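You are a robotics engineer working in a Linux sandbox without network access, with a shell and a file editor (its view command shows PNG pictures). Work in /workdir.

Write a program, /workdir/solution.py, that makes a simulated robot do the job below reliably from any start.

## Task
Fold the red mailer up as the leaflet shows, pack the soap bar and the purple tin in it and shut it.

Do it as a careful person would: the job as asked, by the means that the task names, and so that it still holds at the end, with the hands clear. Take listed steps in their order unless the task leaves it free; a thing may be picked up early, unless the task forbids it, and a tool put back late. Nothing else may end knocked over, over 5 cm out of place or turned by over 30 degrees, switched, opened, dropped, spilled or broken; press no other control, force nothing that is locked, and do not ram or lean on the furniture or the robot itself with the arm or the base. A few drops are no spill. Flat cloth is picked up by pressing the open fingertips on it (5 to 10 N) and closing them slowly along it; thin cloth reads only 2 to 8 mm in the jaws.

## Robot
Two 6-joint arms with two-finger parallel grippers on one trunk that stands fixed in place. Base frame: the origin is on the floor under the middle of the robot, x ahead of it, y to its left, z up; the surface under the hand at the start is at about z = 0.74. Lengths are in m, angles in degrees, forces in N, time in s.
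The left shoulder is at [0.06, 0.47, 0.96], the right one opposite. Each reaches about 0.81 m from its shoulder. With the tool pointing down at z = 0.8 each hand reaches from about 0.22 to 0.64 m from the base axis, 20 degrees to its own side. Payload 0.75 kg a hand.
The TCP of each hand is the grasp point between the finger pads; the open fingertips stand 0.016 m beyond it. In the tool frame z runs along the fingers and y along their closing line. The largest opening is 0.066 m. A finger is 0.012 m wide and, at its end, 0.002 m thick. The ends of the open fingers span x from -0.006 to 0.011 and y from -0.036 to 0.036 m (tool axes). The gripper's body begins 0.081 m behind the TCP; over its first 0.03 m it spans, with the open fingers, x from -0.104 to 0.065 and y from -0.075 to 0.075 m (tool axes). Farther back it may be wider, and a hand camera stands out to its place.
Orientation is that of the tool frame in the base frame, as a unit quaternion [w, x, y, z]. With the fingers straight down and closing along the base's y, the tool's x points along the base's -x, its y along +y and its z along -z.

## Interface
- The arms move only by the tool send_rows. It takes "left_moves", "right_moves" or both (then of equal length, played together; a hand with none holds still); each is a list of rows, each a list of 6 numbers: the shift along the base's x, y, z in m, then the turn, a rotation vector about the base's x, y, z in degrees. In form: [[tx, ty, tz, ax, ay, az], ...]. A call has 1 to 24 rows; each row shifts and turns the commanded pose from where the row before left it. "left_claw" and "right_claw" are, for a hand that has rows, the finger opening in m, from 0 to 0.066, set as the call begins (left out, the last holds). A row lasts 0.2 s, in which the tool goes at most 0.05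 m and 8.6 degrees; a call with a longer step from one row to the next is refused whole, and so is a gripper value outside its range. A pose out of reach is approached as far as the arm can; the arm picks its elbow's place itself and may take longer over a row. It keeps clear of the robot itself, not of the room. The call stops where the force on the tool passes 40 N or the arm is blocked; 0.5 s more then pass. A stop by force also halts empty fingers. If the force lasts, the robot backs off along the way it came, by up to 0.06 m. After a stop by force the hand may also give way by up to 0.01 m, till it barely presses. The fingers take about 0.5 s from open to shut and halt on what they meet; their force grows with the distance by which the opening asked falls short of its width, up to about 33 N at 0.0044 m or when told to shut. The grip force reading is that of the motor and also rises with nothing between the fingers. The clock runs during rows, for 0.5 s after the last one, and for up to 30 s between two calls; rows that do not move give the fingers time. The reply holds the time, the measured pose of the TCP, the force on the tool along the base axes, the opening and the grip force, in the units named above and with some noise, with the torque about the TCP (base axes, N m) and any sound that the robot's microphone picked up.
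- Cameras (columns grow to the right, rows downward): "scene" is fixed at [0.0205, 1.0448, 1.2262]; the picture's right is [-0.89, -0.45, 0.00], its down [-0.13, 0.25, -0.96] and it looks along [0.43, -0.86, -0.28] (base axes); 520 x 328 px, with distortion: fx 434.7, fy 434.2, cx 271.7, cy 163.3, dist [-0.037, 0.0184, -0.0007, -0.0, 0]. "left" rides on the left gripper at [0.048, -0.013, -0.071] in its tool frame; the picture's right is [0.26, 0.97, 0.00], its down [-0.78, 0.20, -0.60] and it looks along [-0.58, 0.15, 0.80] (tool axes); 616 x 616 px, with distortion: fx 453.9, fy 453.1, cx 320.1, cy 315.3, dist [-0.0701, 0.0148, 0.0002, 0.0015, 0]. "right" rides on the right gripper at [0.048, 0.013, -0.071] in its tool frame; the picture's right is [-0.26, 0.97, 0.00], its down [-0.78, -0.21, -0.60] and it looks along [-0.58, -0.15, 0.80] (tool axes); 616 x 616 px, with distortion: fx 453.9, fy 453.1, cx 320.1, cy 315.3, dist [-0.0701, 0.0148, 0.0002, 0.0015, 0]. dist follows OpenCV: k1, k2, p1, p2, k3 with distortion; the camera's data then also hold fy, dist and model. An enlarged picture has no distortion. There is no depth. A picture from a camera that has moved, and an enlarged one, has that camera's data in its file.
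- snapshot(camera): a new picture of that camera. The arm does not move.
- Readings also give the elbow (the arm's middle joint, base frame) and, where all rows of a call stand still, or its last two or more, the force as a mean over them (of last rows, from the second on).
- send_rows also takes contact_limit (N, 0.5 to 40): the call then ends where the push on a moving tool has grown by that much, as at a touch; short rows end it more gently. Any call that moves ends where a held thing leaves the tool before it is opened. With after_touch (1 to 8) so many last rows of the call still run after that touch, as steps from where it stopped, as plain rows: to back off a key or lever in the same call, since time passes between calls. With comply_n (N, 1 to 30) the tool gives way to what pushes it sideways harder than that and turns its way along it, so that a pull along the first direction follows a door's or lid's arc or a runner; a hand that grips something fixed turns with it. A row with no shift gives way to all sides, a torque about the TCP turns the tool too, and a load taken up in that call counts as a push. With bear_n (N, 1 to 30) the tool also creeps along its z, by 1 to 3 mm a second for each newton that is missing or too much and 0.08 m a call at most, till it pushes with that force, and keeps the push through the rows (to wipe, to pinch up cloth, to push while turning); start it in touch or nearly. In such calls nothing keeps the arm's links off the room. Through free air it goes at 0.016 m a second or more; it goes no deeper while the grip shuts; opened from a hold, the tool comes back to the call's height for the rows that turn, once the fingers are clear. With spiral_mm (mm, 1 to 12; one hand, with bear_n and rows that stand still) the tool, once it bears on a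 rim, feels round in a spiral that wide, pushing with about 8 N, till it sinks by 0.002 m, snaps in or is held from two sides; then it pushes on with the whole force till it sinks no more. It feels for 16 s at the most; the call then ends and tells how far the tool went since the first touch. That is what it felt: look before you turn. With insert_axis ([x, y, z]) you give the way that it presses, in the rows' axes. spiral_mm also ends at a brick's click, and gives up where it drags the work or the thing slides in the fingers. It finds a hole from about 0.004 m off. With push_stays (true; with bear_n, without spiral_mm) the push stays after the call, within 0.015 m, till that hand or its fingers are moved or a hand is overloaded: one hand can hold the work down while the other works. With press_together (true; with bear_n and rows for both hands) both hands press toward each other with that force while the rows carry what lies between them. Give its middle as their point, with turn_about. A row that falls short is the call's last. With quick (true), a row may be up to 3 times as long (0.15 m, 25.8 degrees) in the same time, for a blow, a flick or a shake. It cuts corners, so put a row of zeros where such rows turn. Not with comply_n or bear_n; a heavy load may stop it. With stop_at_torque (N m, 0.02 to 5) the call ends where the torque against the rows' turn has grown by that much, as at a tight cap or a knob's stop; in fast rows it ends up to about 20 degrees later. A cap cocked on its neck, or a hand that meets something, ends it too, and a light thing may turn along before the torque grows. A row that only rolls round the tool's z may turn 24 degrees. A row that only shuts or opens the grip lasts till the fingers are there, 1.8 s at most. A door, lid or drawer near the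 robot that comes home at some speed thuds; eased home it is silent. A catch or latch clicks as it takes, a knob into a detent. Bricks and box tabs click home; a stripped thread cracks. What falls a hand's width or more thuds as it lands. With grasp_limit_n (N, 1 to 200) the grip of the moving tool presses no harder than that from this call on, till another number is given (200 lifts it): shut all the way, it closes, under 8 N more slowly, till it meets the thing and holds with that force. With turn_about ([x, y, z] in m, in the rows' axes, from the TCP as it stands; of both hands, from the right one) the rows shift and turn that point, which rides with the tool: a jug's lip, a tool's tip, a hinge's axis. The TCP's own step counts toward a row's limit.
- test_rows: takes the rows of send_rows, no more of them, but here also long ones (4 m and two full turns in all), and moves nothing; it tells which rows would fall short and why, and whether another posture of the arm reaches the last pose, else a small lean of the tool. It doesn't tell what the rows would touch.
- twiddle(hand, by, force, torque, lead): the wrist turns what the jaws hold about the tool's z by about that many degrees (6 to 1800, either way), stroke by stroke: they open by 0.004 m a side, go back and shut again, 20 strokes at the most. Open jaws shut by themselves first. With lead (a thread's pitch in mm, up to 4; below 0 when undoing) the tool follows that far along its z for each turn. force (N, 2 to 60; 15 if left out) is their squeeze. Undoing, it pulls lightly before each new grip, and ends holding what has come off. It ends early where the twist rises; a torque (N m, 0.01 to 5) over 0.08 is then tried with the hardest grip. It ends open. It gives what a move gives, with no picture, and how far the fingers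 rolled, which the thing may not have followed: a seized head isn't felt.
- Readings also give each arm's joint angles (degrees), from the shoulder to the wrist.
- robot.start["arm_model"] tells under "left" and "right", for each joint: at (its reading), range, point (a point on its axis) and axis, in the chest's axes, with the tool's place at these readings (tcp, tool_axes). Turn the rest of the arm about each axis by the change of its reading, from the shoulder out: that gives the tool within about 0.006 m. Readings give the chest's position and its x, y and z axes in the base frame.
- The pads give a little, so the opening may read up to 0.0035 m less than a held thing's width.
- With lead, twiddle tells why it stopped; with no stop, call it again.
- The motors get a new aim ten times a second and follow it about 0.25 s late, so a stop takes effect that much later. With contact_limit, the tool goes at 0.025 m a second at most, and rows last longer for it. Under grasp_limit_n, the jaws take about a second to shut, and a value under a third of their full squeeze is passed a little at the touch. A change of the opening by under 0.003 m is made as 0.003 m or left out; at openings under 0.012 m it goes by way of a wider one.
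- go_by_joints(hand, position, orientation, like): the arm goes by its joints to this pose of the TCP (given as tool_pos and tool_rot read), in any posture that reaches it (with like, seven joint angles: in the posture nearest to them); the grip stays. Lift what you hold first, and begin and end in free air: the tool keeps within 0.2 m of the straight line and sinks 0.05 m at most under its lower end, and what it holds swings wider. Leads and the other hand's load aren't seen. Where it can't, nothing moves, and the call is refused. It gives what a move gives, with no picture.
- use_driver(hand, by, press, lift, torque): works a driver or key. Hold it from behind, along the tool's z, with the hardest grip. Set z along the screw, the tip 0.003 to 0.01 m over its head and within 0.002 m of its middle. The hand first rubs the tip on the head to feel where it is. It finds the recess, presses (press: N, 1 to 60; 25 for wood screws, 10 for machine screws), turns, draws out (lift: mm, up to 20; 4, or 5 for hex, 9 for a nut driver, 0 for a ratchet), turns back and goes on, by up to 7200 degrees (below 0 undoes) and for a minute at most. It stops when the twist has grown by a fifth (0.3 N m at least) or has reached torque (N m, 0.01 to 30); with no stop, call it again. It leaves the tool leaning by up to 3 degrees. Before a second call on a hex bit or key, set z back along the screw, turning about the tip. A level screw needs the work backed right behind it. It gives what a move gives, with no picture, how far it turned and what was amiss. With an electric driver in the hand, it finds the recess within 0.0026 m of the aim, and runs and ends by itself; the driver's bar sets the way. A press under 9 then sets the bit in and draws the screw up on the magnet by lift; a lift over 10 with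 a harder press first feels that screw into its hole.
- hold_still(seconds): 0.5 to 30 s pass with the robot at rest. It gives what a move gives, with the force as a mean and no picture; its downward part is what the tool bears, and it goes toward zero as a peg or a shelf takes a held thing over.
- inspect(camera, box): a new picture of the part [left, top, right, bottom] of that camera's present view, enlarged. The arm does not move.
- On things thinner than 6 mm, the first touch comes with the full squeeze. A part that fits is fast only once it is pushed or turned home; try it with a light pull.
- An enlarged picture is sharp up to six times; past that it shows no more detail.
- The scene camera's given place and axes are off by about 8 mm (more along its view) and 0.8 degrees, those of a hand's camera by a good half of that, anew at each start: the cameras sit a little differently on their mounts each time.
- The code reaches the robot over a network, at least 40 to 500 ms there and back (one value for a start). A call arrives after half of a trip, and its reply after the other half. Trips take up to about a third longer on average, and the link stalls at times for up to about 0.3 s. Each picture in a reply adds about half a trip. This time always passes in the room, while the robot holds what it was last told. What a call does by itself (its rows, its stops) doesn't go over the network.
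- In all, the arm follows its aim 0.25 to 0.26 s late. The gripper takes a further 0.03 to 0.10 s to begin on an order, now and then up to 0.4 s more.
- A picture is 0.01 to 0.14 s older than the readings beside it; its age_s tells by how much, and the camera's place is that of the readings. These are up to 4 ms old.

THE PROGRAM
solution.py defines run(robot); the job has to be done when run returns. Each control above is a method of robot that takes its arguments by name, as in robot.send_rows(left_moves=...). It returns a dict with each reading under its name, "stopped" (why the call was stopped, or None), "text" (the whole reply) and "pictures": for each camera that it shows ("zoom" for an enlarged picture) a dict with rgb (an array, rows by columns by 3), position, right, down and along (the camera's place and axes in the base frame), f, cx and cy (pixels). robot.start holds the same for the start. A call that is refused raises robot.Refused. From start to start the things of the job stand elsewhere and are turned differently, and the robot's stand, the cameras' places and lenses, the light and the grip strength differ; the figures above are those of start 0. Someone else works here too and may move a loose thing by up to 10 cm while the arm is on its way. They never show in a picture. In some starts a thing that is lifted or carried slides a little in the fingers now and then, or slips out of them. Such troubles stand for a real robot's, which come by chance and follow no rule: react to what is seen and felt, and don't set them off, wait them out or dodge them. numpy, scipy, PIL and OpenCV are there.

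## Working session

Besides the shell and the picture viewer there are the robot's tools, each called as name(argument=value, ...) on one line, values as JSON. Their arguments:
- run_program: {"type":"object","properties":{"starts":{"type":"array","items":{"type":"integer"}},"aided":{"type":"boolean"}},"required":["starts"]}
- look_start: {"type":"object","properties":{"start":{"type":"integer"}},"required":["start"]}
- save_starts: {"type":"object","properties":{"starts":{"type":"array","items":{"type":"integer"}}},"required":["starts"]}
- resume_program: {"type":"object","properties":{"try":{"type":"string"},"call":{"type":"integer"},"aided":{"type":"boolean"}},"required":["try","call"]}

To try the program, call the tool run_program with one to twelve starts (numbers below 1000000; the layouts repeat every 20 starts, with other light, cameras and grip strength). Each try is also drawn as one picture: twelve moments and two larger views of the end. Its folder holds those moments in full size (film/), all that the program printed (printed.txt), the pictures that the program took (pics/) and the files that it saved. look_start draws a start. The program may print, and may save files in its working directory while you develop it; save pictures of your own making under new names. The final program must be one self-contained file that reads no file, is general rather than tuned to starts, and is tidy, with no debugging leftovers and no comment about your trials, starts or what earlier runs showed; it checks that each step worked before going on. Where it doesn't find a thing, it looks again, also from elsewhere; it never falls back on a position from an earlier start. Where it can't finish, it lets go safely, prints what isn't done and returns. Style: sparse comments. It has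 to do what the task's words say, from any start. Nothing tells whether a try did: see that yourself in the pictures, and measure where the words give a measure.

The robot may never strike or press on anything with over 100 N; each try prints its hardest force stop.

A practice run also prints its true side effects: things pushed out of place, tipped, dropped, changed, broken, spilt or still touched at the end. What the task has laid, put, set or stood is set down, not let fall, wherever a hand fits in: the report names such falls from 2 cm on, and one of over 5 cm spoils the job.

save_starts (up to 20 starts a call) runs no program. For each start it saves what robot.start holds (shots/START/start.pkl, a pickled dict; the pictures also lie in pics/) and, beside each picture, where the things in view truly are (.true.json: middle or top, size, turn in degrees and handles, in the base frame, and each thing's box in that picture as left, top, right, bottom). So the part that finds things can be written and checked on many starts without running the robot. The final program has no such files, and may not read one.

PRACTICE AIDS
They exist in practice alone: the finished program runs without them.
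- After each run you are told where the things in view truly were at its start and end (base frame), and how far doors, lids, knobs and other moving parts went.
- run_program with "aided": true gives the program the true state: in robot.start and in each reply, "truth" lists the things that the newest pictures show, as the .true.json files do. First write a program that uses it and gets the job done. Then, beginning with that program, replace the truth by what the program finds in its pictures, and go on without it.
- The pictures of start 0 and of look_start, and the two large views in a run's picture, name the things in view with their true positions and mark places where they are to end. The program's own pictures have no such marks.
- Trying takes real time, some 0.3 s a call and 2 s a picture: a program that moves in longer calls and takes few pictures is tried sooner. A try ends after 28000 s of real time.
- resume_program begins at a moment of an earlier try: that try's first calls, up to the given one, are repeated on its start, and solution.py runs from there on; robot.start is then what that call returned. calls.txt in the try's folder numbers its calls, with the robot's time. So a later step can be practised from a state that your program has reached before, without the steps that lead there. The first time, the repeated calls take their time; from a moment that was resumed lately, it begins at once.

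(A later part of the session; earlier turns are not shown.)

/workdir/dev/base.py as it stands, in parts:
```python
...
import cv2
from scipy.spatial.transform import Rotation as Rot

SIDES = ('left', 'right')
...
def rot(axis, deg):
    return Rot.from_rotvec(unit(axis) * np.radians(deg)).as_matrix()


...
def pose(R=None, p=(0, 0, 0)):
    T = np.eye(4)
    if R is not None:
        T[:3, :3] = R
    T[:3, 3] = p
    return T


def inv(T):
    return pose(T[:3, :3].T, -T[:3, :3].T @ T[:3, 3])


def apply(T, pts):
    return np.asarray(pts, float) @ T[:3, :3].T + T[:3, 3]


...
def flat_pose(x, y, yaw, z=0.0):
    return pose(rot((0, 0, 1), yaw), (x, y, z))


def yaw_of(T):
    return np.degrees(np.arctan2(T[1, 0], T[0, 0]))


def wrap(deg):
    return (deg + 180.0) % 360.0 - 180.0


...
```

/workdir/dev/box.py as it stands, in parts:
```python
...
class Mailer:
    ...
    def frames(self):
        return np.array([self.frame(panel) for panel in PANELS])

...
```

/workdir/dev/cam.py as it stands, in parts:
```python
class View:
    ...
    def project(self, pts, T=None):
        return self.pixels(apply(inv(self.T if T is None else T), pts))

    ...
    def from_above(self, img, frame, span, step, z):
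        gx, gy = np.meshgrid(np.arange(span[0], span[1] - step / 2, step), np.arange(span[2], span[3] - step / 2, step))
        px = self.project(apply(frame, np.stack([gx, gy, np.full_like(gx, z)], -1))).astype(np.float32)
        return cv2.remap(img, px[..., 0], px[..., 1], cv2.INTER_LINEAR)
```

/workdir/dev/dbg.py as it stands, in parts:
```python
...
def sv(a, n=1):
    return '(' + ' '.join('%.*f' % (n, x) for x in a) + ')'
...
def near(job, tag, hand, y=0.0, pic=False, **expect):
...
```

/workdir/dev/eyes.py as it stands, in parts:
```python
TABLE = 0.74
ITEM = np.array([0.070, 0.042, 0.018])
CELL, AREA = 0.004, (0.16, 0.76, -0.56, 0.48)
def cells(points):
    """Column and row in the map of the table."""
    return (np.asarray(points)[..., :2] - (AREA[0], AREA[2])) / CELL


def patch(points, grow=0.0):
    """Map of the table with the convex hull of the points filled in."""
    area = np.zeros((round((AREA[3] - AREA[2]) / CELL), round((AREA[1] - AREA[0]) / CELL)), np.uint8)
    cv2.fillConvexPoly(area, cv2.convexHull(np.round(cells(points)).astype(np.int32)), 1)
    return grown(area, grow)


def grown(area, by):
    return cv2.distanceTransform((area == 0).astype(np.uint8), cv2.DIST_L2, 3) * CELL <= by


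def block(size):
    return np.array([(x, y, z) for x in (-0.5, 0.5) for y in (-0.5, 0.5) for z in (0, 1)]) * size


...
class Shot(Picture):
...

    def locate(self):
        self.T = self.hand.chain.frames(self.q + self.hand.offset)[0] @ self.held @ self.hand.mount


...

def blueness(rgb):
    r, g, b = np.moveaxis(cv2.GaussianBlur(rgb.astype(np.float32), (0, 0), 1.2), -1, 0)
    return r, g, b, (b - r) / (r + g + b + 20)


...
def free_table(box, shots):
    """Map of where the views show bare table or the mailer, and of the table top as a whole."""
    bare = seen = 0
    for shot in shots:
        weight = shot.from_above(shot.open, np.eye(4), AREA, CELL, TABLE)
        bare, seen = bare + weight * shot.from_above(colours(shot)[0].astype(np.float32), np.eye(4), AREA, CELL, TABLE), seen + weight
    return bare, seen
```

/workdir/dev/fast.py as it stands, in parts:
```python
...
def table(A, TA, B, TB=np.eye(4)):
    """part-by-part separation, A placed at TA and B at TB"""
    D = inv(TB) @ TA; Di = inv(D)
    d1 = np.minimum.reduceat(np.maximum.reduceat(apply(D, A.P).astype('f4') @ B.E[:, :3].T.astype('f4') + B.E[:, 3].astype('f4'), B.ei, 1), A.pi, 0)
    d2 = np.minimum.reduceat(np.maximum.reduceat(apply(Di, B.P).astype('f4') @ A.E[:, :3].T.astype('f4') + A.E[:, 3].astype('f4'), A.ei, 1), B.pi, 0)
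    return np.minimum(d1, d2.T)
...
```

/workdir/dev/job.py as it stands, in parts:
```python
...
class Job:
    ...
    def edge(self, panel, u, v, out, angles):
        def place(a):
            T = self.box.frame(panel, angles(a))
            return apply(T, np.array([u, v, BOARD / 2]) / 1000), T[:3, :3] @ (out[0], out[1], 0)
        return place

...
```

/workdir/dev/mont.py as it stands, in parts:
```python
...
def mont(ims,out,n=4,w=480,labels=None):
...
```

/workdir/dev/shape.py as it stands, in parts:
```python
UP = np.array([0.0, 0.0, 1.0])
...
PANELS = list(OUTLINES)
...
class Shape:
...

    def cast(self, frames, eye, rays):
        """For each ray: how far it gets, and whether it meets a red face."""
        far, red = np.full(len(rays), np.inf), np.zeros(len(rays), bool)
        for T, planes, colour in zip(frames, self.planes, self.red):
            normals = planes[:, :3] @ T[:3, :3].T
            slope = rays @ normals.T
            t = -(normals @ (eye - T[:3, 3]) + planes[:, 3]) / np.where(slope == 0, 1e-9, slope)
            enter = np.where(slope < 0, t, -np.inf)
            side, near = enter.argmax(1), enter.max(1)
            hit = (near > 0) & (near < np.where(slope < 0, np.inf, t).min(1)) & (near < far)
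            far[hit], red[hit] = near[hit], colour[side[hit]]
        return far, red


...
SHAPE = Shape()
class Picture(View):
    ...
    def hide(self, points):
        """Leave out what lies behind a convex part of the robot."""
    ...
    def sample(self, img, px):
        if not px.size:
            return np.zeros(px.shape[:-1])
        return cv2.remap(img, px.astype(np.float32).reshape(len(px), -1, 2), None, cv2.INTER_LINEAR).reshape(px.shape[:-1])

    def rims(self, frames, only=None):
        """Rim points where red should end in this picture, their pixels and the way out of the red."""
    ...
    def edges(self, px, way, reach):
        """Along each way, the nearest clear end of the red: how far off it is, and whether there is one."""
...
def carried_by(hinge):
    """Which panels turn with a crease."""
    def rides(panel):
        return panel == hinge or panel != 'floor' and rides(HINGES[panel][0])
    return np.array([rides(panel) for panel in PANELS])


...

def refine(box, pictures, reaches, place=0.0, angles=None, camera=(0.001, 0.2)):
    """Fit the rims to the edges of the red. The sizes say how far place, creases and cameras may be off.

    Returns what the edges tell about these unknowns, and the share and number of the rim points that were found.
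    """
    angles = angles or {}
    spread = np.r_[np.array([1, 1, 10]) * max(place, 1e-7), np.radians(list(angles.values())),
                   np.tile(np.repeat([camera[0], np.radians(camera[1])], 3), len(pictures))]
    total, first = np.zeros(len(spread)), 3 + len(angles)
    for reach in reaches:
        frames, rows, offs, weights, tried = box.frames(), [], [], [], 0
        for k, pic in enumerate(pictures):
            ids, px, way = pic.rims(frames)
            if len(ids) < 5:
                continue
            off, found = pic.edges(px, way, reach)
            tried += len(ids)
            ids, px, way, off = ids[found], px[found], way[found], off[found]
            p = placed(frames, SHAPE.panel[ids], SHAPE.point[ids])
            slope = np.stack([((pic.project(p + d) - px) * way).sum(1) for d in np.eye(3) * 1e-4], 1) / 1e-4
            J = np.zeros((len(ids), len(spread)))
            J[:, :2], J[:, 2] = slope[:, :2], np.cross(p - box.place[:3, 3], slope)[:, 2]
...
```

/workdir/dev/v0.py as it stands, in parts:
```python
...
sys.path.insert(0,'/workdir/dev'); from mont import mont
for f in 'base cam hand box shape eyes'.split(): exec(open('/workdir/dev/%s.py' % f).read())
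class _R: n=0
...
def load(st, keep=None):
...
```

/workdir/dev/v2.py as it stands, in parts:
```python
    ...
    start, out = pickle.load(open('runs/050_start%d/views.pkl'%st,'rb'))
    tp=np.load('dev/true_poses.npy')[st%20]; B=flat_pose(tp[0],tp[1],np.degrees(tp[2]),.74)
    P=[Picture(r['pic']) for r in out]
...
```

View /workdir/pics/a.png

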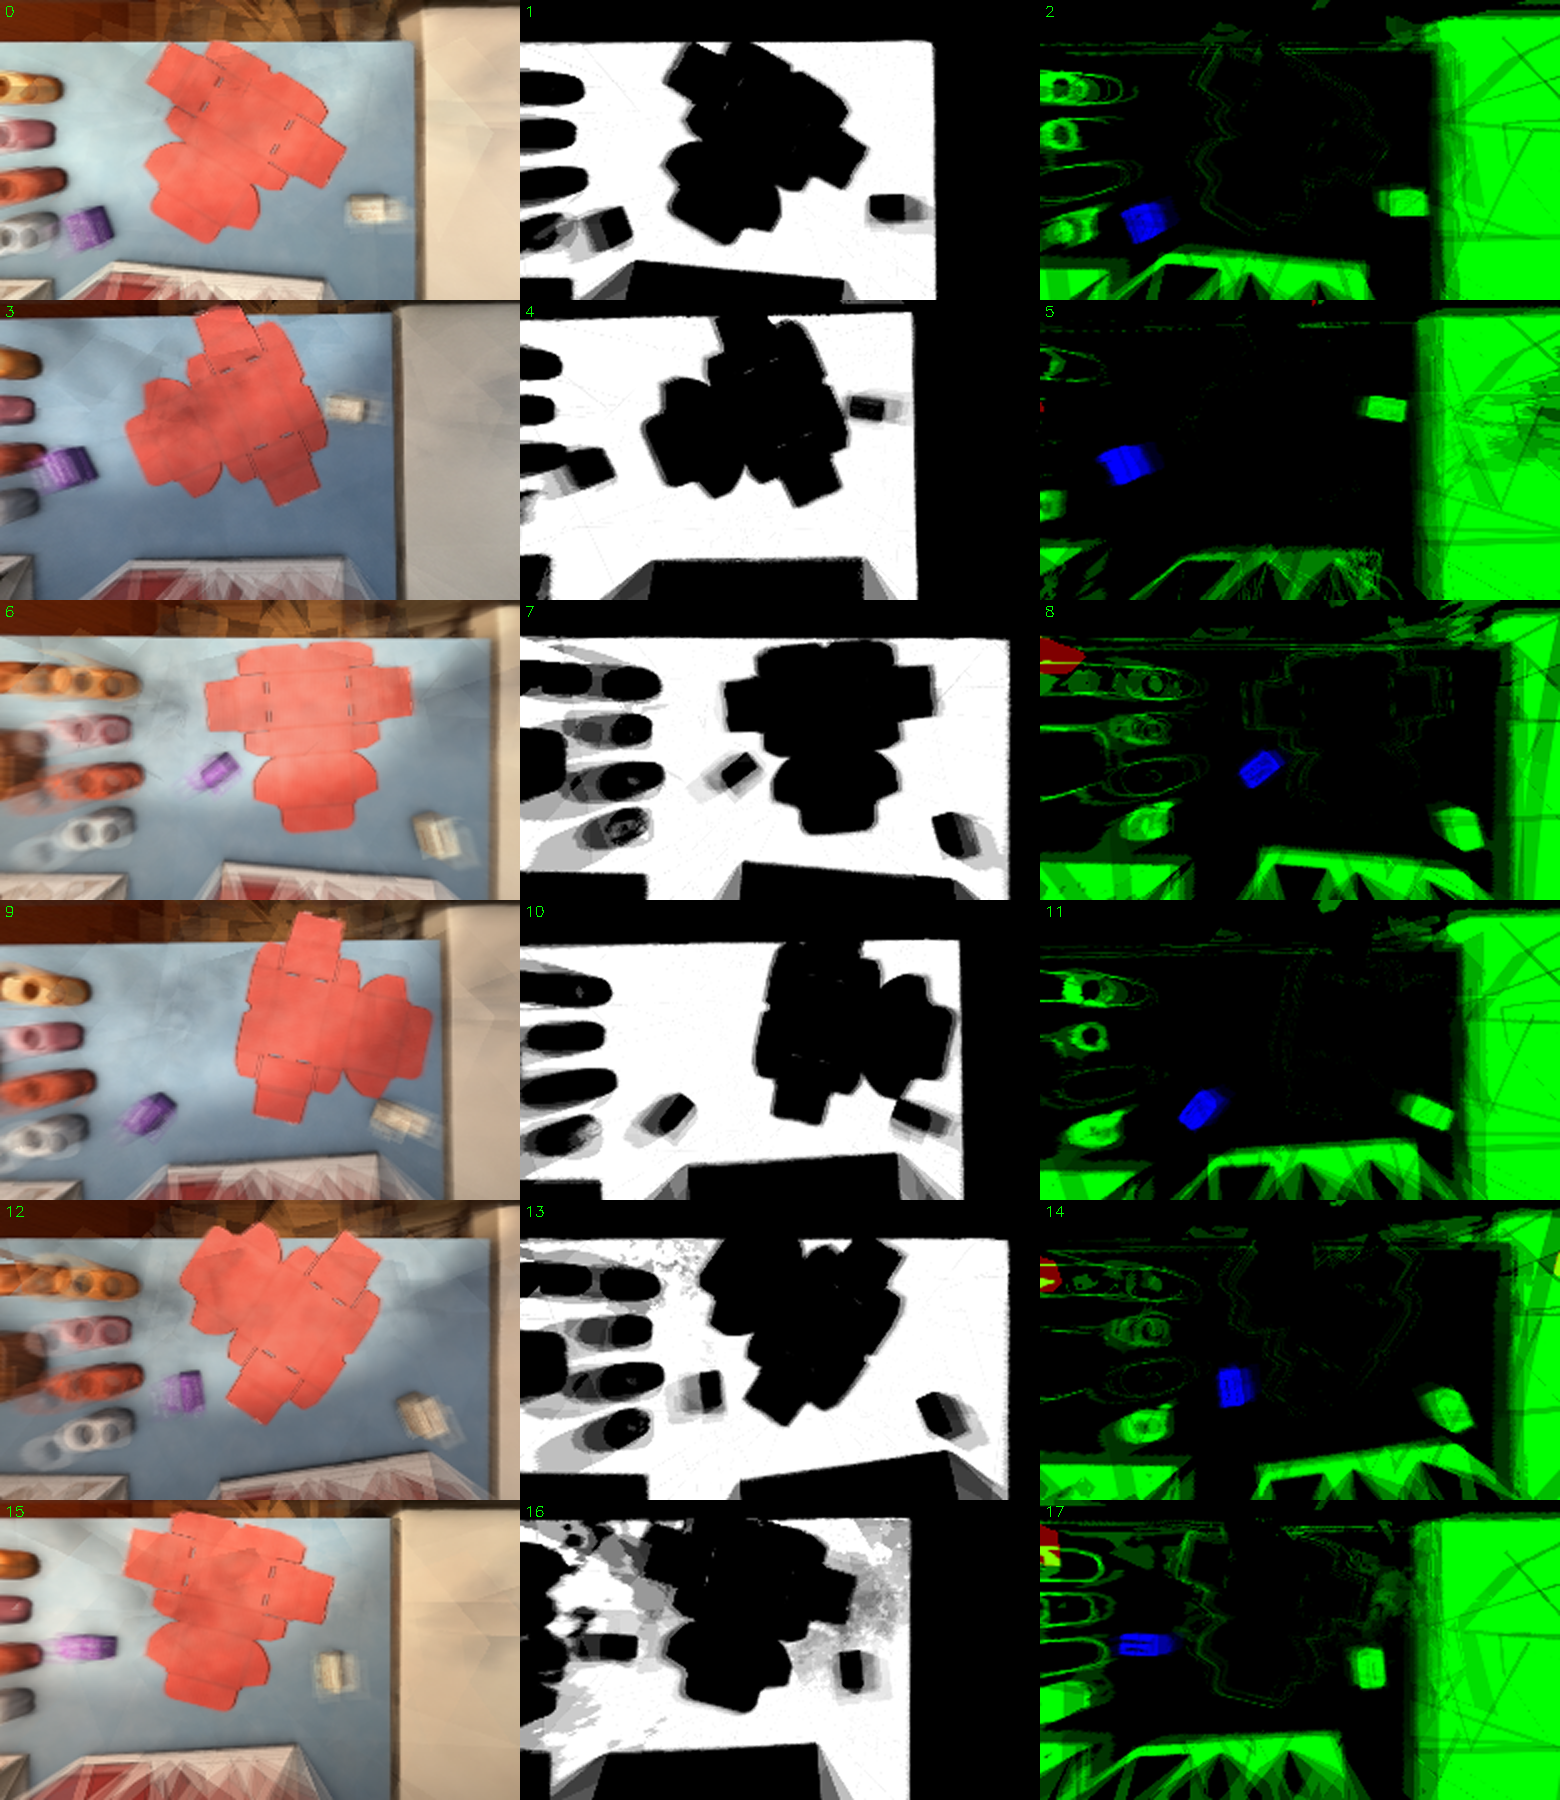

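```bash
cd /workdir; cat > dev/v7.py <<'EOF'
exec(open('/workdir/dev/v0.py').read())
np.set_printoptions(precision=3)
for st in (0,2,7,8,18,29):
    box,shots,T=pickle.load(open('/tmp/shots%d.pkl'%st,'rb'))
    bare,seen=free_table(box,shots); free=~grown((bare/np.maximum(seen,.1))<.3,.02)
    gy,gx=np.nonzero(free); P=np.c_[gx*CELL+AREA[0],gy*CELL+AREA[2],np.full(len(gx),.74)]
    def top(n,z,k=.6):
        t=T[n]; g=np.stack(np.meshgrid(np.linspace(-.03,.03,12)*k,np.linspace(-.018,.018,8)*k,[z]),-1).reshape(-1,3); return apply(flat_pose(*t['centre'][:2],t['yaw'],.74),g)
    ymax=P[:,1].max()
    W=np.stack(np.meshgrid(np.linspace(.3,.6,12),np.linspace(.07,.12,8)+ymax,[.74]),-1).reshape(-1,3)
    for side in SIDES:
        s='%d %s '%(st,side[0])
        for name,Q in (('table',P[::7]),('soap',top('soap bar',.018)),('tin',top('purple tin',.018)),('white',W)):
            C=[]
            for sh in shots:
                if sh.hand.side!=side: continue
                px=sh.project(Q); ok=(sh.sample(sh.open,px)>.99)&((Q-sh.T[:3,3])@sh.T[:3,2]>.05)
                if ok.any(): C.append(np.stack([sh.sample(sh.rgb[...,k].astype(np.float32),px[ok]) for k in range(3)],1))
            if not C: continue
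            C=np.vstack(C); L=C.sum(1)+20; a=(C[:,2]-C[:,0])/L; b=(2*C[:,1]-C[:,0]-C[:,2])/L
            s+='| %s %s b-r %s g %s '%(name,sv(np.median(C,0),0),sv(np.percentile(a,[3,50,97])*100,0),sv(np.percentile(b,[3,50,97])*100,0))
        print(s)
EOF
python3 dev/v7.py
```

```text
0 l | table (167 185 188) b-r (1 4 7) g (2 3 4) | soap (255 251 215) b-r (-28 -5 -2) g (-5 3 5) | tin (210 161 205) b-r (-3 -0 2) g (-35 -17 -6) | white (255 241 202) b-r (-9 -7 -5) g (2 4 6) 
0 r | table (136 153 163) b-r (2 6 8) g (1 1 3) | soap (247 220 186) b-r (-19 -9 -4) g (-3 1 4) | tin (156 101 171) b-r (-1 3 5) g (-41 -26 -10) | white (232 208 180) b-r (-10 -8 -7) g (-0 1 1) 
2 l | table (106 123 142) b-r (5 9 12) g (-2 -0 2) | soap (241 217 187) b-r (-29 -8 -0) g (-10 0 3) | tin (162 118 182) b-r (-0 3 7) g (-38 -21 -7) | white (195 181 167) b-r (-6 -5 -4) g (-1 -0 1) 
2 r | table (92 114 135) b-r (6 12 14) g (-1 0 3) | soap (193 168 141) b-r (-18 -10 -6) g (-4 1 3) | white (172 163 151) b-r (-5 -4 -3) g (-0 1 2) 
7 l | table (144 157 163) b-r (0 4 6) g (0 2 3) | soap (241 221 191) b-r (-19 -7 -5) g (-5 1 4) | tin (226 156 234) b-r (0 1 2) g (-39 -23 -3) | white (190 169 147) b-r (-9 -8 -7) g (-0 0 2) 
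7 r | table (138 153 162) b-r (1 5 7) g (-0 2 3) | soap (230 210 176) b-r (-12 -9 -6) g (0 2 3) | tin (220 151 233) b-r (0 2 4) g (-38 -23 -3) | white (218 196 165) b-r (-9 -8 -7) g (-0 2 2) 
8 l | table (143 159 168) b-r (3 5 8) g (-0 2 3) | soap (218 195 165) b-r (-22 -10 -8) g (-6 1 2) | tin (154 131 174) b-r (-1 4 6) g (-40 -19 -1) | white (182 161 140) b-r (-9 -9 -6) g (-1 0 1) 
8 r | table (154 171 181) b-r (3 6 9) g (-0 1 2) | soap (227 194 160) b-r (-17 -11 -8) g (-3 0 2) | tin (154 81 182) b-r (0 7 8) g (-42 -38 -5) | white (201 178 154) b-r (-10 -8 -6) g (-0 0 0) 
18 l | table (116 130 142) b-r (2 5 8) g (-1 1 2) | soap (232 206 175) b-r (-24 -9 -8) g (-8 0 2) | tin (181 124 188) b-r (-1 1 4) g (-40 -22 -10) | white (200 182 162) b-r (-8 -6 -5) g (-0 0 0) 
18 r | table (107 117 126) b-r (-0 5 7) g (-1 1 2) | soap (215 178 144) b-r (-20 -13 -10) g (-4 -0 1) | tin (166 89 172) b-r (-2 0 3) g (-41 -32 -6) | white (197 171 147) b-r (-10 -9 -7) g (-1 -0 -0) 
29 l | table (150 151 149) b-r (-2 0 3) g (0 1 2) | soap (255 232 184) b-r (-28 -10 -4) g (-8 4 7) | tin (228 132 214) b-r (-7 -2 -0) g (-38 -28 -6) | white (252 207 164) b-r (-14 -13 -12) g (-1 -0 2) 
29 r | table (119 135 141) b-r (2 5 7) g (2 2 3) | soap (227 198 158) b-r (-23 -11 -8) g (-3 2 4) | tin (195 120 201) b-r (0 2 3) g (-35 -28 -8) | white (209 184 151) b-r (-11 -10 -9) g (1 1 2) 
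```

```bash
cd /workdir; python3 - <<'EOF'
s=open('/workdir/dev/eyes.py').read()
s=s[:s.index("def blueness")]
s=s.replace("""    def locate(self):
""","""    def tints(self):
        r, g, b = np.moveaxis(cv2.GaussianBlur(self.rgb.astype(np.float32), (0, 0), 1.0), -1, 0)
        light = r + g + b + 20
        return (b - r) / light, (2 * g - r - b) / light, light

    def colours(self):
        \"\"\"Masks of the table and the two things, told by how their tints differ from the table's.\"\"\"
        blue, green, light = self.tints()
        blue, green = blue - self.hand.tint[0], green - self.hand.tint[1]
        return {'table': (blue > -0.065) & (np.abs(green) < 0.05) & (light > 120),
                'soap bar': (blue < -0.07) & (green > -0.09) & (light > 230) & ~self.is_red,
                'purple tin': (green < -0.1) & (blue > -0.12) & (light > 70)}

    def plan(self, mask, z=TABLE):
        return self.from_above(mask * self.open, np.eye(4), AREA, CELL, z)

    def locate(self):
""")
s+='''def footprint(box, grow=0.0):
    return grown(sum(patch(apply(T, corners)) for T, corners in zip(box.frames(), SHAPE.corners)), grow)


def learn_tint(box, shots, hand):
    ring = footprint(box, 0.06) & ~footprint(box, 0.015)
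    seen = [[shot.plan(tint)[ring & (shot.plan(1) > 0.99)] for tint in shot.tints()[:2]] for shot in shots if shot.hand is hand]
    hand.tint = [np.percentile(np.concatenate(values), 60) for values in zip(*seen)]


def share_of_views(shots, colour, z):
    return sum(shot.plan(shot.colours()[colour], z) for shot in shots) / np.maximum(sum(shot.plan(1, z) for shot in shots), 0.5)


def find_item(shots, name, within, z=TABLE):
    """Pose of the soap or the tin, looked for in the part `within` of the table's map; None if it is not there."""
    votes = []
    for shot in shots:
        masks = shot.colours()
        own = cv2.morphologyEx(masks[name].astype(np.uint8), cv2.MORPH_CLOSE, np.ones((7, 7))) > 0
        votes.append(np.where(own, 1, np.where(masks['table'] | shot.is_red, -1, -0.1)) * shot.open)

    def cover(place, size=ITEM):
        corners, score, area = apply(flat_pose(*place, z), block(size)), 0, 1e-6
        for shot, vote in zip(shots, votes):
            depth = apply(inv(shot.T), corners)[:, 2].min()
            px = cv2.convexHull(shot.project(corners).astype(np.float32))[:, 0]
            low, high = np.maximum(px.min(0).astype(int), 0), np.minimum(px.max(0).astype(int) + 2, vote.shape[::-1])
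            if depth > 0.04 and (high > low).all():
                inside = cv2.fillConvexPoly(np.zeros((high - low)[::-1], np.uint8), np.round((px - low) * 16).astype(np.int32), 1, shift=4) > 0
                window = np.s_[low[1]:high[1], low[0]:high[0]]
                score, area = score + vote[window][inside].sum(), area + shot.open[window][inside].sum()
        return score, area

    seen = share_of_views(shots, name, z + 0.014).astype(np.float32)
    blob = (2 * cv2.GaussianBlur(seen, (0, 0), 0.014 / CELL) - 2 * cv2.GaussianBlur(seen, (0, 0), 0.04 / CELL)) * within
    found = []
    for _ in range(3):
        row, column = np.unravel_index(blob.argmax(), blob.shape)
        if blob[row, column] < 0.3:
            break
        cv2.circle(blob, (int(column), int(row)), int(0.05 / CELL), 0, -1)
        place = max((np.array([AREA[0] + column * CELL, AREA[2] + row * CELL, yaw]) for yaw in range(0, 180, 15)), key=lambda p: cover(p)[0])
        for step in np.repeat([0.006, 0.003, 0.0015, 0.0007], 3):
            tries = place + np.vstack([np.zeros(3), np.eye(3), -np.eye(3)]) * (step, step, step * 1500)
            place = max(tries, key=lambda p: cover(p)[0])
        (score, area), (wide, more) = cover(place), cover(place, ITEM + (0.024, 0.024, 0))
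        if area > 600 and score > 0.55 * area and wide - score < -0.2 * (more - area):
            found.append((score / area - (wide - score) / (more - area), flat_pose(*place, z)))
    return max(found, key=lambda f: f[0])[1] if found else None
'''
open('/workdir/dev/eyes.py','w').write(s)
EOF
cat > dev/v6.py <<'EOF'
exec(open('/workdir/dev/v0.py').read())
ims=[]
for st in (0,2,7,8,18,29):
    box,shots,T=pickle.load(open('/tmp/shots%d.pkl'%st,'rb'))
    tp=np.load('dev/true_poses.npy')[st%20]; G=box.place@inv(flat_pose(tp[0],tp[1],np.degrees(tp[2]),.74))
    for h in {s.hand for s in shots}: learn_tint(box,shots,h)
    bare=share_of_views(shots,'table',TABLE); gy,gx=np.nonzero(cv2.morphologyEx((bare>.5).astype(np.uint8),cv2.MORPH_OPEN,np.ones((5,5))))
    top=patch(np.c_[gx*CELL+AREA[0],gy*CELL+AREA[2]])
    for n in ('soap bar','purple tin'):
        t=time.time(); P=find_item(shots,n,top); X=G@flat_pose(*T[n]['centre'][:2],T[n]['yaw'],.74)
        f=lambda P: '-' if P is None else '(%.0f %.0f %.0f)'%(*((P-X)[:2,3]*1000),wrap(2*yaw_of(inv(X)@P))/2)
        print(st,n,f(P),'%.1fs'%(time.time()-t),*[f(find_item([s],n,top)) for s in shots])
    ims.append(np.dstack([bare*255,bare*255,top*255]).astype(np.uint8).transpose(1,0,2).copy())
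mont(ims,'pics/a.png',3,520)
EOF
python3 dev/v6.py
```

```text
0 soap bar (2 -1 -1) 0.6s - (1 0 -3) (-0 -4 -8) (43 -653 84) (0 -2 -2) (151 -345 -7) (2 -3 -0) (-52 110 88) (167 -114 88) (180 -108 -42) - (5 9 -2) - - - (0 -10 -7) (-345 -193 -2) (-345 -166 2) - (0 1 -2) (-236 -707 11) (-0 -1 -2) (3 -5 -1) (1 1 -3)
0 purple tin (-0 -0 1) 0.5s (-1 -2 2) (1 0 1) - (-1 2 -1) - - - - - - (-2 -1 0) - - - - - - - (-9 -21 87) - (-0 -2 0) - (-4 -0 -5) -
2 soap bar (0 -1 1) 0.7s (0 -2 -0) (1 1 1) (0 -1 -0) (372 -268 -79) (0 -1 -0) (325 -282 12) (0 -1 -0) - (2 -0 -0) (316 -35 45) (-1 -1 -0) (1 -1 -2) (0 -1 -0) (-1 3 3) - (0 -1 1) (0 -1 1) - (-0 -2 0) (0 -0 1) (-0 -2 -0) (-1 0 1) (-0 -3 -1) (0 0 -1)
2 purple tin (-1 -0 -1) 0.5s (-4 1 -2) (-0 2 -10) - - - - (-1 -6 8) - - - (-1 1 -10) - - - - - - - (-3 -6 22) - (-2 -0 -5) - (-0 -3 -7) -
7 soap bar (2 -0 0) 0.6s - (2 1 5) (-1 -1 0) (-302 -769 53) - - - (93 -397 -16) - (151 -398 -12) (-292 -725 59) (3 6 7) - - - - (-402 -119 79) (-405 -455 75) - - (108 -642 75) (-1 1 4) (-303 -881 59) (-3 -7 18)
7 purple tin (-0 2 -1) 0.6s (-3 4 -1) (1 1 1) - - - (12 -1 65) - (1 3 2) - (3 2 0) (1 -3 -3) - - - - (-0 -1 -3) - (-0 2 1) (-1 -3 -5) - (-1 -1 -4) (1 3 1) (0 -2 -4) -
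8 soap bar (0 -1 0) 0.7s (30 -667 35) (-3 -5 -3) (2 -2 0) (40 -649 -83) (3 -1 -1) - (3 -2 -1) (109 -188 6) (-15 -9 -87) (103 -55 7) - (106 -46 18) - - - (-4 -8 3) (-361 -240 47) (-363 -377 23) (44 -693 -53) (-0 2 -1) (-250 -689 35) (1 1 -1) (-247 -691 0) (0 2 0)
8 purple tin (2 -2 -1) 0.6s (-0 -2 -0) - - (3 -0 1) - (1 5 9) - (1 -1 1) - - (-0 -1 -6) - - - (1 -3 -1) - - - (-0 1 -7) - (1 -6 -1) (-24 -1 77) (-3 1 -1) -
18 soap bar (1 -0 0) 0.6s (36 -623 66) (2 -0 4) (2 -1 -1) (-261 -754 44) - - (-20 7 -83) - - - - (2 1 5) - - (-284 -661 44) (-16 -7 -40) - (-365 -442 67) (-353 -228 38) - (151 -617 63) (0 -3 8) (36 -631 65) (0 -3 9)
18 purple tin (1 2 0) 0.4s (-0 -0 1) (2 1 1) - (0 2 -1) - (0 3 -0) - (1 2 2) - (-4 0 1) (1 -1 -2) (-13 9 89) - (1 3 -0) (18 -16 -84) - - - (-0 -2 -0) - (-0 -1 5) (-2 1 1) (-0 -0 7) (1 4 0)
29 soap bar (-1 -1 -2) 0.7s (-0 -1 -5) (-1 -1 1) - - (-0 -2 -3) (183 -265 83) (1 -2 -2) (-13 -17 -90) (0 -2 -3) (184 -91 41) - (-0 0 6) (-96 139 -6) (-1 1 -0) - - (-13 138 -6) - - (-2 -0 -2) - (-1 0 -2) (-213 -670 -81) (-2 -1 -0)
29 purple tin (-1 0 3) 0.7s (-1 -1 4) (-0 1 -1) - (-1 -1 -1) - - - - - - (0 -5 4) - - - - - - - (-2 -7 -1) - (-1 -4 2) - (-0 -2 4) -
```

View /workdir/pics/a.png

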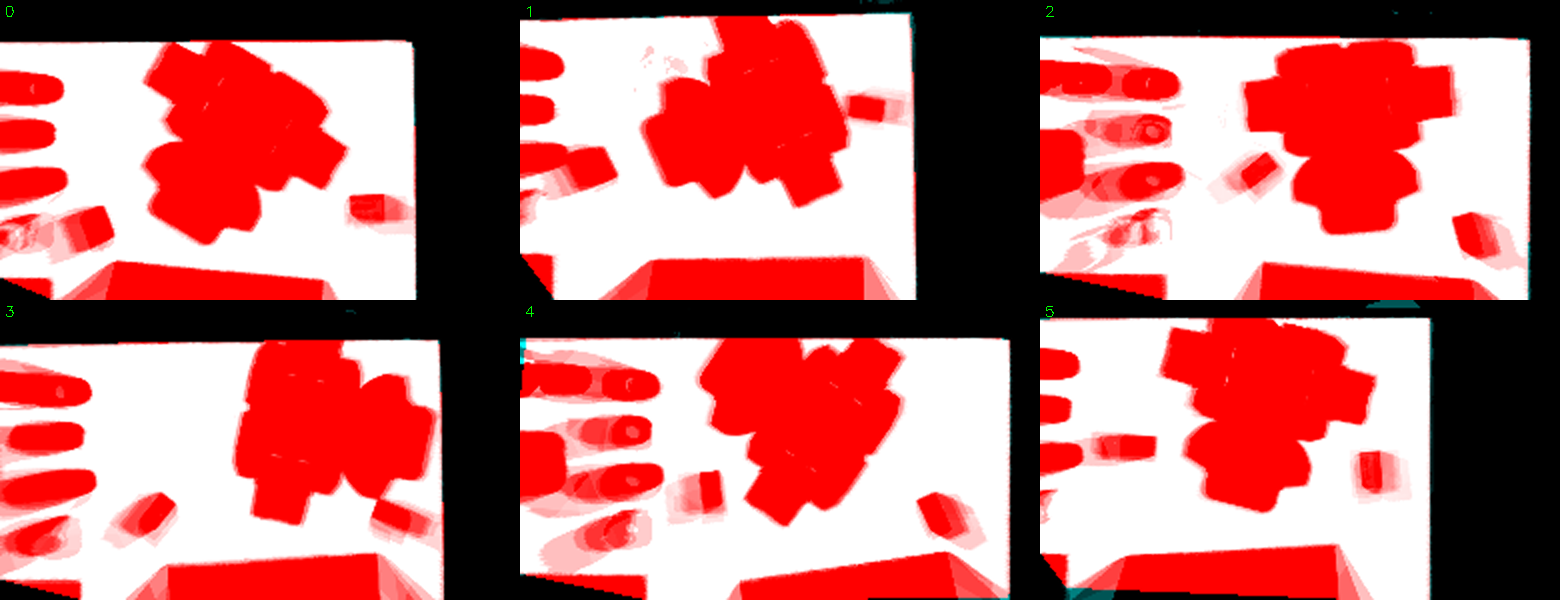

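```bash
cd /workdir; cat > dev/v8.py <<'EOF'
exec(open('/workdir/dev/v0.py').read())
ims=[]
for st in (0,2,8,29,7):
    box,shots,T=pickle.load(open('/tmp/shots%d.pkl'%st,'rb'))
    # slice y-z at x=0.45..0.55, mean brightness agreement
    gy,gz=np.meshgrid(np.arange(.18,.52,.001),np.arange(.80,.68,-.001))
    rows=[]
    for s in shots:
        acc=[];w=[]
        for x in (.35,.4,.45,.5):
            P=np.stack([np.full_like(gy,x),gy,gz],-1); px=s.project(P).astype(np.float32)
            o=cv2.remap(s.open,px,None,1)*((P-s.T[:3,3])@s.T[:3,2]>.05); im=cv2.remap(s.rgb.astype(np.float32).sum(-1),px,None,1)
            g=np.abs(cv2.Sobel(im,cv2.CV_32F,1,0))/(im+50)*cv2.erode(o.astype(np.float32),np.ones((5,5))); rows.append(np.minimum(g,.5))
    ims.append(np.dstack([np.clip(np.sum(rows,0)*25,0,255).astype(np.uint8)]*3)); ims[-1][60,::6]=(0,0,255)
mont(ims,'pics/a.png',2,850)
EOF
python3 dev/v8.py
```

```text
(no output)
```

View /workdir/pics/a.png

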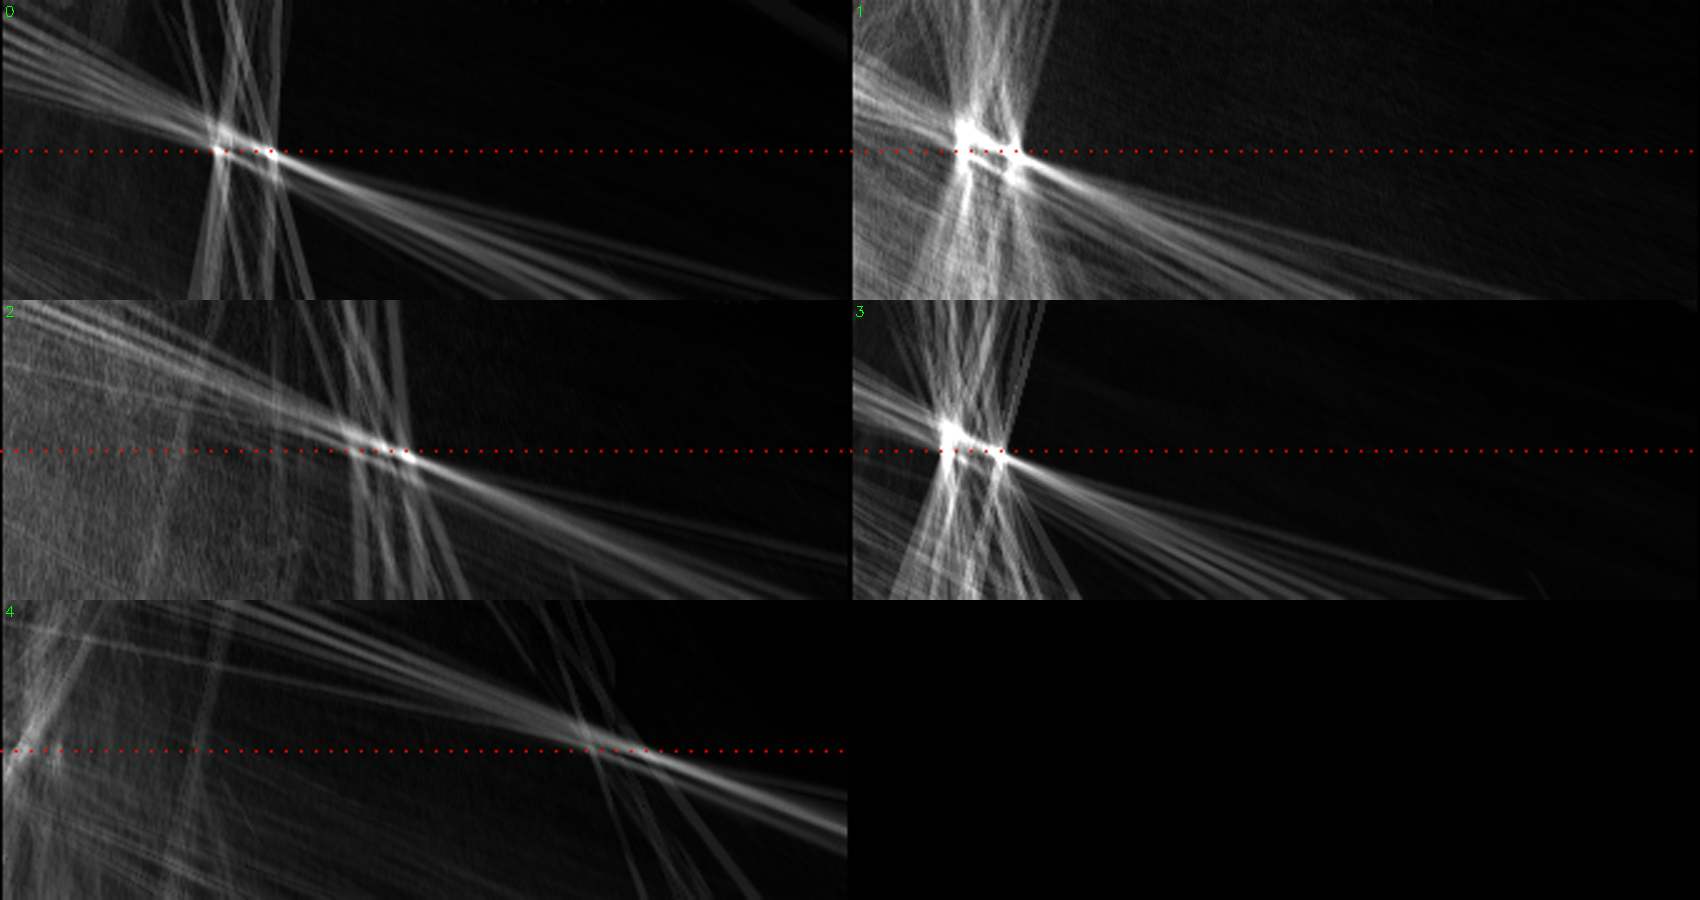

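```bash
cd /workdir
cp dev/job.py dev/job_aided.py
python3 - <<'EOF'
s=open('/workdir/dev/eyes.py').read()
s=s.replace("""        return {'table': (blue > -0.065) & (np.abs(green) < 0.05) & (light > 120),
""","""        smooth = cv2.morphologyEx(light, cv2.MORPH_GRADIENT, np.ones((3, 3))) < 0.09 * light
        return {'table': (blue > -0.065) & (np.abs(green) < 0.05) & (light > 120) & smooth, 'dark': (light <= 120) & ~self.is_red,
""")
s=s.replace("""    return sum(shot.plan(shot.colours()[colour], z) for shot in shots) / np.maximum(sum(shot.plan(1, z) for shot in shots), 0.5)
""","""    masks = [shot.colours() for shot in shots]
    return sum(shot.plan(m[colour], z) for shot, m in zip(shots, masks)) / np.maximum(sum(shot.plan(~m['dark'], z) for shot, m in zip(shots, masks)), 0.5)
""")
s=s.replace("""        corners, score, area = apply(flat_pose(*place, z), block(size)), 0, 1e-6
""","""        corners, score, area, whole = apply(flat_pose(*place, z), block(size)), 0, 1e-6, 0
""")
s=s.replace("""                score, area = score + vote[window][inside].sum(), area + shot.open[window][inside].sum()
        return score, area
""","""                shown = shot.open[window][inside].sum()
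                score, area, whole = score + vote[window][inside].sum(), area + shown, max(whole, shown / cv2.contourArea(px))
        return score, area, whole
""")
s=s.replace("(score, area), (wide, more) = cover","(score, area, whole), (wide, more, _) = cover").replace("if area > 600 and score","if whole > 0.8 and score")
open('/workdir/dev/eyes.py','w').write(s)
s=open('/workdir/dev/shape.py').read()
s=s.replace("""    def cast(self""","""    def distance(self, frames, points):
        \"\"\"About how near the points come to the mailer.\"\"\"
        return min((apply(inv(T), points) @ planes[:, :3].T + planes[:, 3]).max(1).min() for T, planes in zip(frames, self.planes))

    def cast(self""")
s=s.replace("def refine(box, pictures, reaches, place=0.0, angles=None, camera=(0.001, 0.2)):","def refine(box, pictures, reaches, place=0.0, angles=None, camera=(0.001, 0.2), only=None):").replace("ids, px, way = pic.rims(frames)\n            if len","ids, px, way = pic.rims(frames, only)\n            if len")
s+='''

def agreement(box, pictures, only):
    """Square millimetres of red that the mailer's outline covers, with a reward for each rim point on an edge."""
    frames, total = box.frames(), 0
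    for pic in pictures:
        outline = np.zeros(pic.vote.shape, np.uint8)
        for T, corners in zip(frames, SHAPE.corners):
            cv2.fillConvexPoly(outline, np.round(pic.project(apply(T, corners)) * 16).astype(np.int32), 1, shift=4)
        scale = np.linalg.norm(pic.T[:3, 3] - box.place[:3, 3]) * 1000 / pic.K[0, 0]
        total += cv2.sumElems(pic.vote * outline)[0] * scale ** 2
        ids, px, way = pic.rims(frames, only)
        if len(ids):
            off, found = pic.edges(px, way, 4)
            total += 30 * (found * (1.3 - (off / 5) ** 2) - 0.3).sum()
    return total


def scan(box, pictures, name, low, high):
    """Set a crease to the angle between `low` and `high` that suits the pictures best."""
    only, angles, scores = carried_by(name)[SHAPE.panel], np.arange(low, high + 1, 4.0), []
    for box.angle[name] in angles:
        scores.append(agreement(box, pictures, only))
    box.angle[name] = angles[np.argmax(scores)]
'''
open('/workdir/dev/shape.py','w').write(s)
EOF
cat > dev/table.py <<'EOF'


ITEMS = ('soap bar', 'purple tin')
PLATFORM = 0.165
WORK = (0.365, 0.0, -7.0)
# Around the mailer: where fingertips press on the table, and where the hands pass low over it.
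PRESSED = np.array([(-124, 30, 0), (-121, -26, 0), (-10, 220, 0), (-10, -220, 0)]) / 1000
SWEPT = [np.array([(u, v, 0) for u, v in zone]) / 1000
         for zone in ([(-110, 130), (-45, 285), (50, 285), (120, 245), (190, 150), (190, 0)],
                      [(-110, -130), (-45, -285), (50, -285), (242, -250), (242, 0)])]


def distance_to(area):
    return (cv2.distanceTransform((~area).astype(np.uint8), cv2.DIST_L2, 5) - cv2.distanceTransform(area.astype(np.uint8), cv2.DIST_L2, 5)) * CELL


def read_map(values, points):
    at = cells(points)
    return ndimage.map_coordinates(values, [at[..., 1], at[..., 0]], order=1, mode='nearest')


def without_specks(area, size):
    return cv2.morphologyEx(area.astype(np.uint8), cv2.MORPH_OPEN, np.ones((size, size))) > 0


def item_patch(place, grow):
    return patch(apply(place, block(ITEM)), grow)


class Table:
    """What stands where on the table, and where there is room to work."""

    def __init__(self, box, shots):
        parts, _ = ndimage.label(without_specks(share_of_views(shots, 'table', TABLE) > 0.5, 3) | footprint(box, 0.008))
        rows, columns = np.nonzero((parts == np.bincount(parts[parts > 0]).argmax()) & ~footprint(box, 0.008))
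        top = patch(np.c_[columns, rows] * CELL + (AREA[0], AREA[2]))
        self.inland = -distance_to(top)
        self.items = {name: find_item(shots, name, self.inland > 0.01) for name in ITEMS}
        loose = footprint(box, 0.012)
        for place in self.items.values():
            if place is not None:
                loose |= item_patch(place, 0.014)
                for shot in shots:
                    shot.hide(apply(place, block(ITEM + 0.004)))
        blocked = without_specks((share_of_views(shots, 'table', TABLE) < 0.7) & (self.inland > 0.008) & ~loose, 2)
        self.room = distance_to(ndimage.binary_fill_holes(blocked))
        self.work = self.work_place()

    def work_place(self):
        tuck = SHAPE.corners[PANELS.index('tuck')]
        low = np.vstack([np.linspace(zone[k], zone[k + 1], 8) for zone in SWEPT for k in (1, 2)])

        def cost(place):
            short = np.r_[0.002 - read_map(self.inland, apply(place, PRESSED)), 0.014 - read_map(self.room, apply(place, tuck)),
                          (0.02 - read_map(self.room, apply(place, low))) / 2]
            return 20 * (np.maximum(short, 0) ** 2).sum() + ((place[:2, 3] - WORK[:2]) ** 2).sum()
        return min((flat_pose(WORK[0] + x, WORK[1] + y, WORK[2], TABLE)
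                    for x in np.arange(-0.012, 0.036, 0.002) for y in np.arange(-0.04, 0.05, 0.004)), key=cost)

    def way_to_work(self, box):
        """Places of the mailer on its way to the work place, swerving round what stands near."""
        middle, turn = np.array([0.04, 0, 0]), wrap(yaw_of(self.work) - yaw_of(box.place))
        first, last = apply(box.place, middle), apply(self.work, middle)
        corners = apply(inv(box.place), np.vstack([apply(T, c) for T, c in zip(box.frames(), SHAPE.corners)]))

        def way(swerve):
            return [pose(None, first + (last - first) * t + swerve * np.sin(np.pi * t)) @ flat_pose(0, 0, yaw_of(box.place) + turn * t) @ pose(None, -middle)
                    for t in np.linspace(0, 1, 25)]

        def cost(swerve):
            points = np.vstack([apply(place, corners) for place in way(swerve)])
            short = np.r_[0.02 - read_map(self.room, points), PLATFORM + 0.015 - points[:, 0], (-0.008 - read_map(self.inland, points)) * (points[:, 0] > 0.28)]
            return 5 * (np.maximum(short, 0) ** 2).sum() + swerve @ swerve
        return way(min((np.array([x, y, 0]) for x in np.arange(-3, 4) * 0.015 for y in np.arange(-3, 4) * 0.015), key=cost))

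    def needed(self, box, way):
        """The part of the table that has to be clear for sliding and folding the mailer."""
        corners = [apply(inv(box.place) @ T, c) for T, c in zip(box.frames(), SHAPE.corners)]
        area = sum(patch(apply(place, c)).astype(int) for place in way for c in corners)
        return grown(area, 0.012) | patch(apply(self.work, SWEPT[0])) | patch(apply(self.work, SWEPT[1]))

    def resting_places(self, needed, side):
        """Places where a thing could wait, the best first."""
        clear = distance_to(needed)
        rim = np.array([(x, y, 0) for x in (-0.5, 0, 0.5) for y in (-0.5, 0.5)]) * ITEM
        jaws = np.array([(x, y, 0) for x in (-0.012, 0.012) for y in (-0.042, 0.042)])
        spots = np.stack(np.meshgrid(np.arange(0.4, 0.64, 0.008), side * np.arange(0.13, 0.42, 0.008), [TABLE]), -1).reshape(-1, 1, 3)
        places = []
        for yaw in range(0, 180, 30):
            body, fingers = spots + rim @ rot(UP, yaw).T, spots + jaws @ rot(UP, yaw).T
            spare = np.hstack([read_map(clear, body), read_map(self.inland, body), read_map(self.room, body) - 0.012, read_map(self.room, fingers)]).min(1)
            cost = np.linalg.norm(spots[:, 0, :2] - (0.56, side * 0.25), axis=1) + 10 * np.maximum(0.016 - spare, 0)
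            places += [(c, *spot[0, :2], yaw) for c, spot in zip(cost, spots)]
        return [flat_pose(x, y, yaw, TABLE) for _, x, y, yaw in sorted(places)[:60]]

    def headroom(self, points):
        """How far points of a hand stay from what stands on the table; things at the back are tall and lean away."""
        height = points[:, 2] - TABLE
        foot = points - np.outer(height, (0.35, 0, 0))
        return min(np.maximum(read_map(self.room, points), height - 0.03).min(), np.maximum(read_map(self.room, foot), 0.63 - foot[:, 0]).min())
EOF
sed -i 's/^from scipy.spatial.transform/from scipy import ndimage\nfrom scipy.spatial.transform/' dev/base.py
sed -i "s/shape eyes'/shape eyes table'/" dev/v0.py
cat > dev/v6.py <<'EOF'
exec(open('/workdir/dev/v0.py').read())
ims=[]
for st in (0,2,7,8,18,29):
    box,shots,T=pickle.load(open('/tmp/shots%d.pkl'%st,'rb'))
    for h in {s.hand for s in shots}: learn_tint(box,shots,h)
    t=time.time(); tb=Table(box,shots); way=tb.way_to_work(box); need=tb.needed(box,way)
    print(st,sv(tb.work[:2,3],3),'%.1fs'%(time.time()-t), 'edge', sv(read_map(tb.inland,apply(tb.work,PRESSED))*1000,0))
    pickle.dump((box,tb),open('/tmp/table%d.pkl'%st,'wb'))
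    im=np.zeros(need.shape+(3,),np.uint8); im[tb.inland>0]=(200,170,140); im[need]=im[need]//2+np.array([0,60,0],np.uint8); im[tb.room<0]=(30,30,30)
    im=cv2.resize(im.transpose(1,0,2).copy(),None,fx=3,fy=3,interpolation=cv2.INTER_NEAREST)
    def poly(P,c): cv2.polylines(im,[cv2.convexHull((cells(P)[:,::-1]*3+1).astype(np.int32))],True,c,1)
    for B,c in ((box.place,(0,0,255)),(tb.work,(255,255,255))):
        for k in SHAPE.corners: poly(apply(B,k),c)
    for (n,P),s in zip(tb.items.items(),(1,-1)):
        poly(apply(P,block(ITEM)),(255,0,255))
        if (need&item_patch(P,0.004)).any(): poly(apply(tb.resting_places(need,s)[0],block(ITEM)),(0,255,255))
    ims.append(im)
mont(ims,'pics/a.png',2,780)
EOF
python3 dev/v6.py
```

```text
0 (0.367 -0.000) 1.9s edge (8 3 48 90)
2 (0.365 -0.000) 1.8s edge (59 54 4 136)
7 (0.363 0.036) 1.7s edge (12 8 144 94)
8 (0.367 -0.000) 1.6s edge (8 3 100 86)
18 (0.363 0.036) 1.5s edge (8 3 144 90)
29 (0.361 -0.004) 1.8s edge (46 42 4 128)
```

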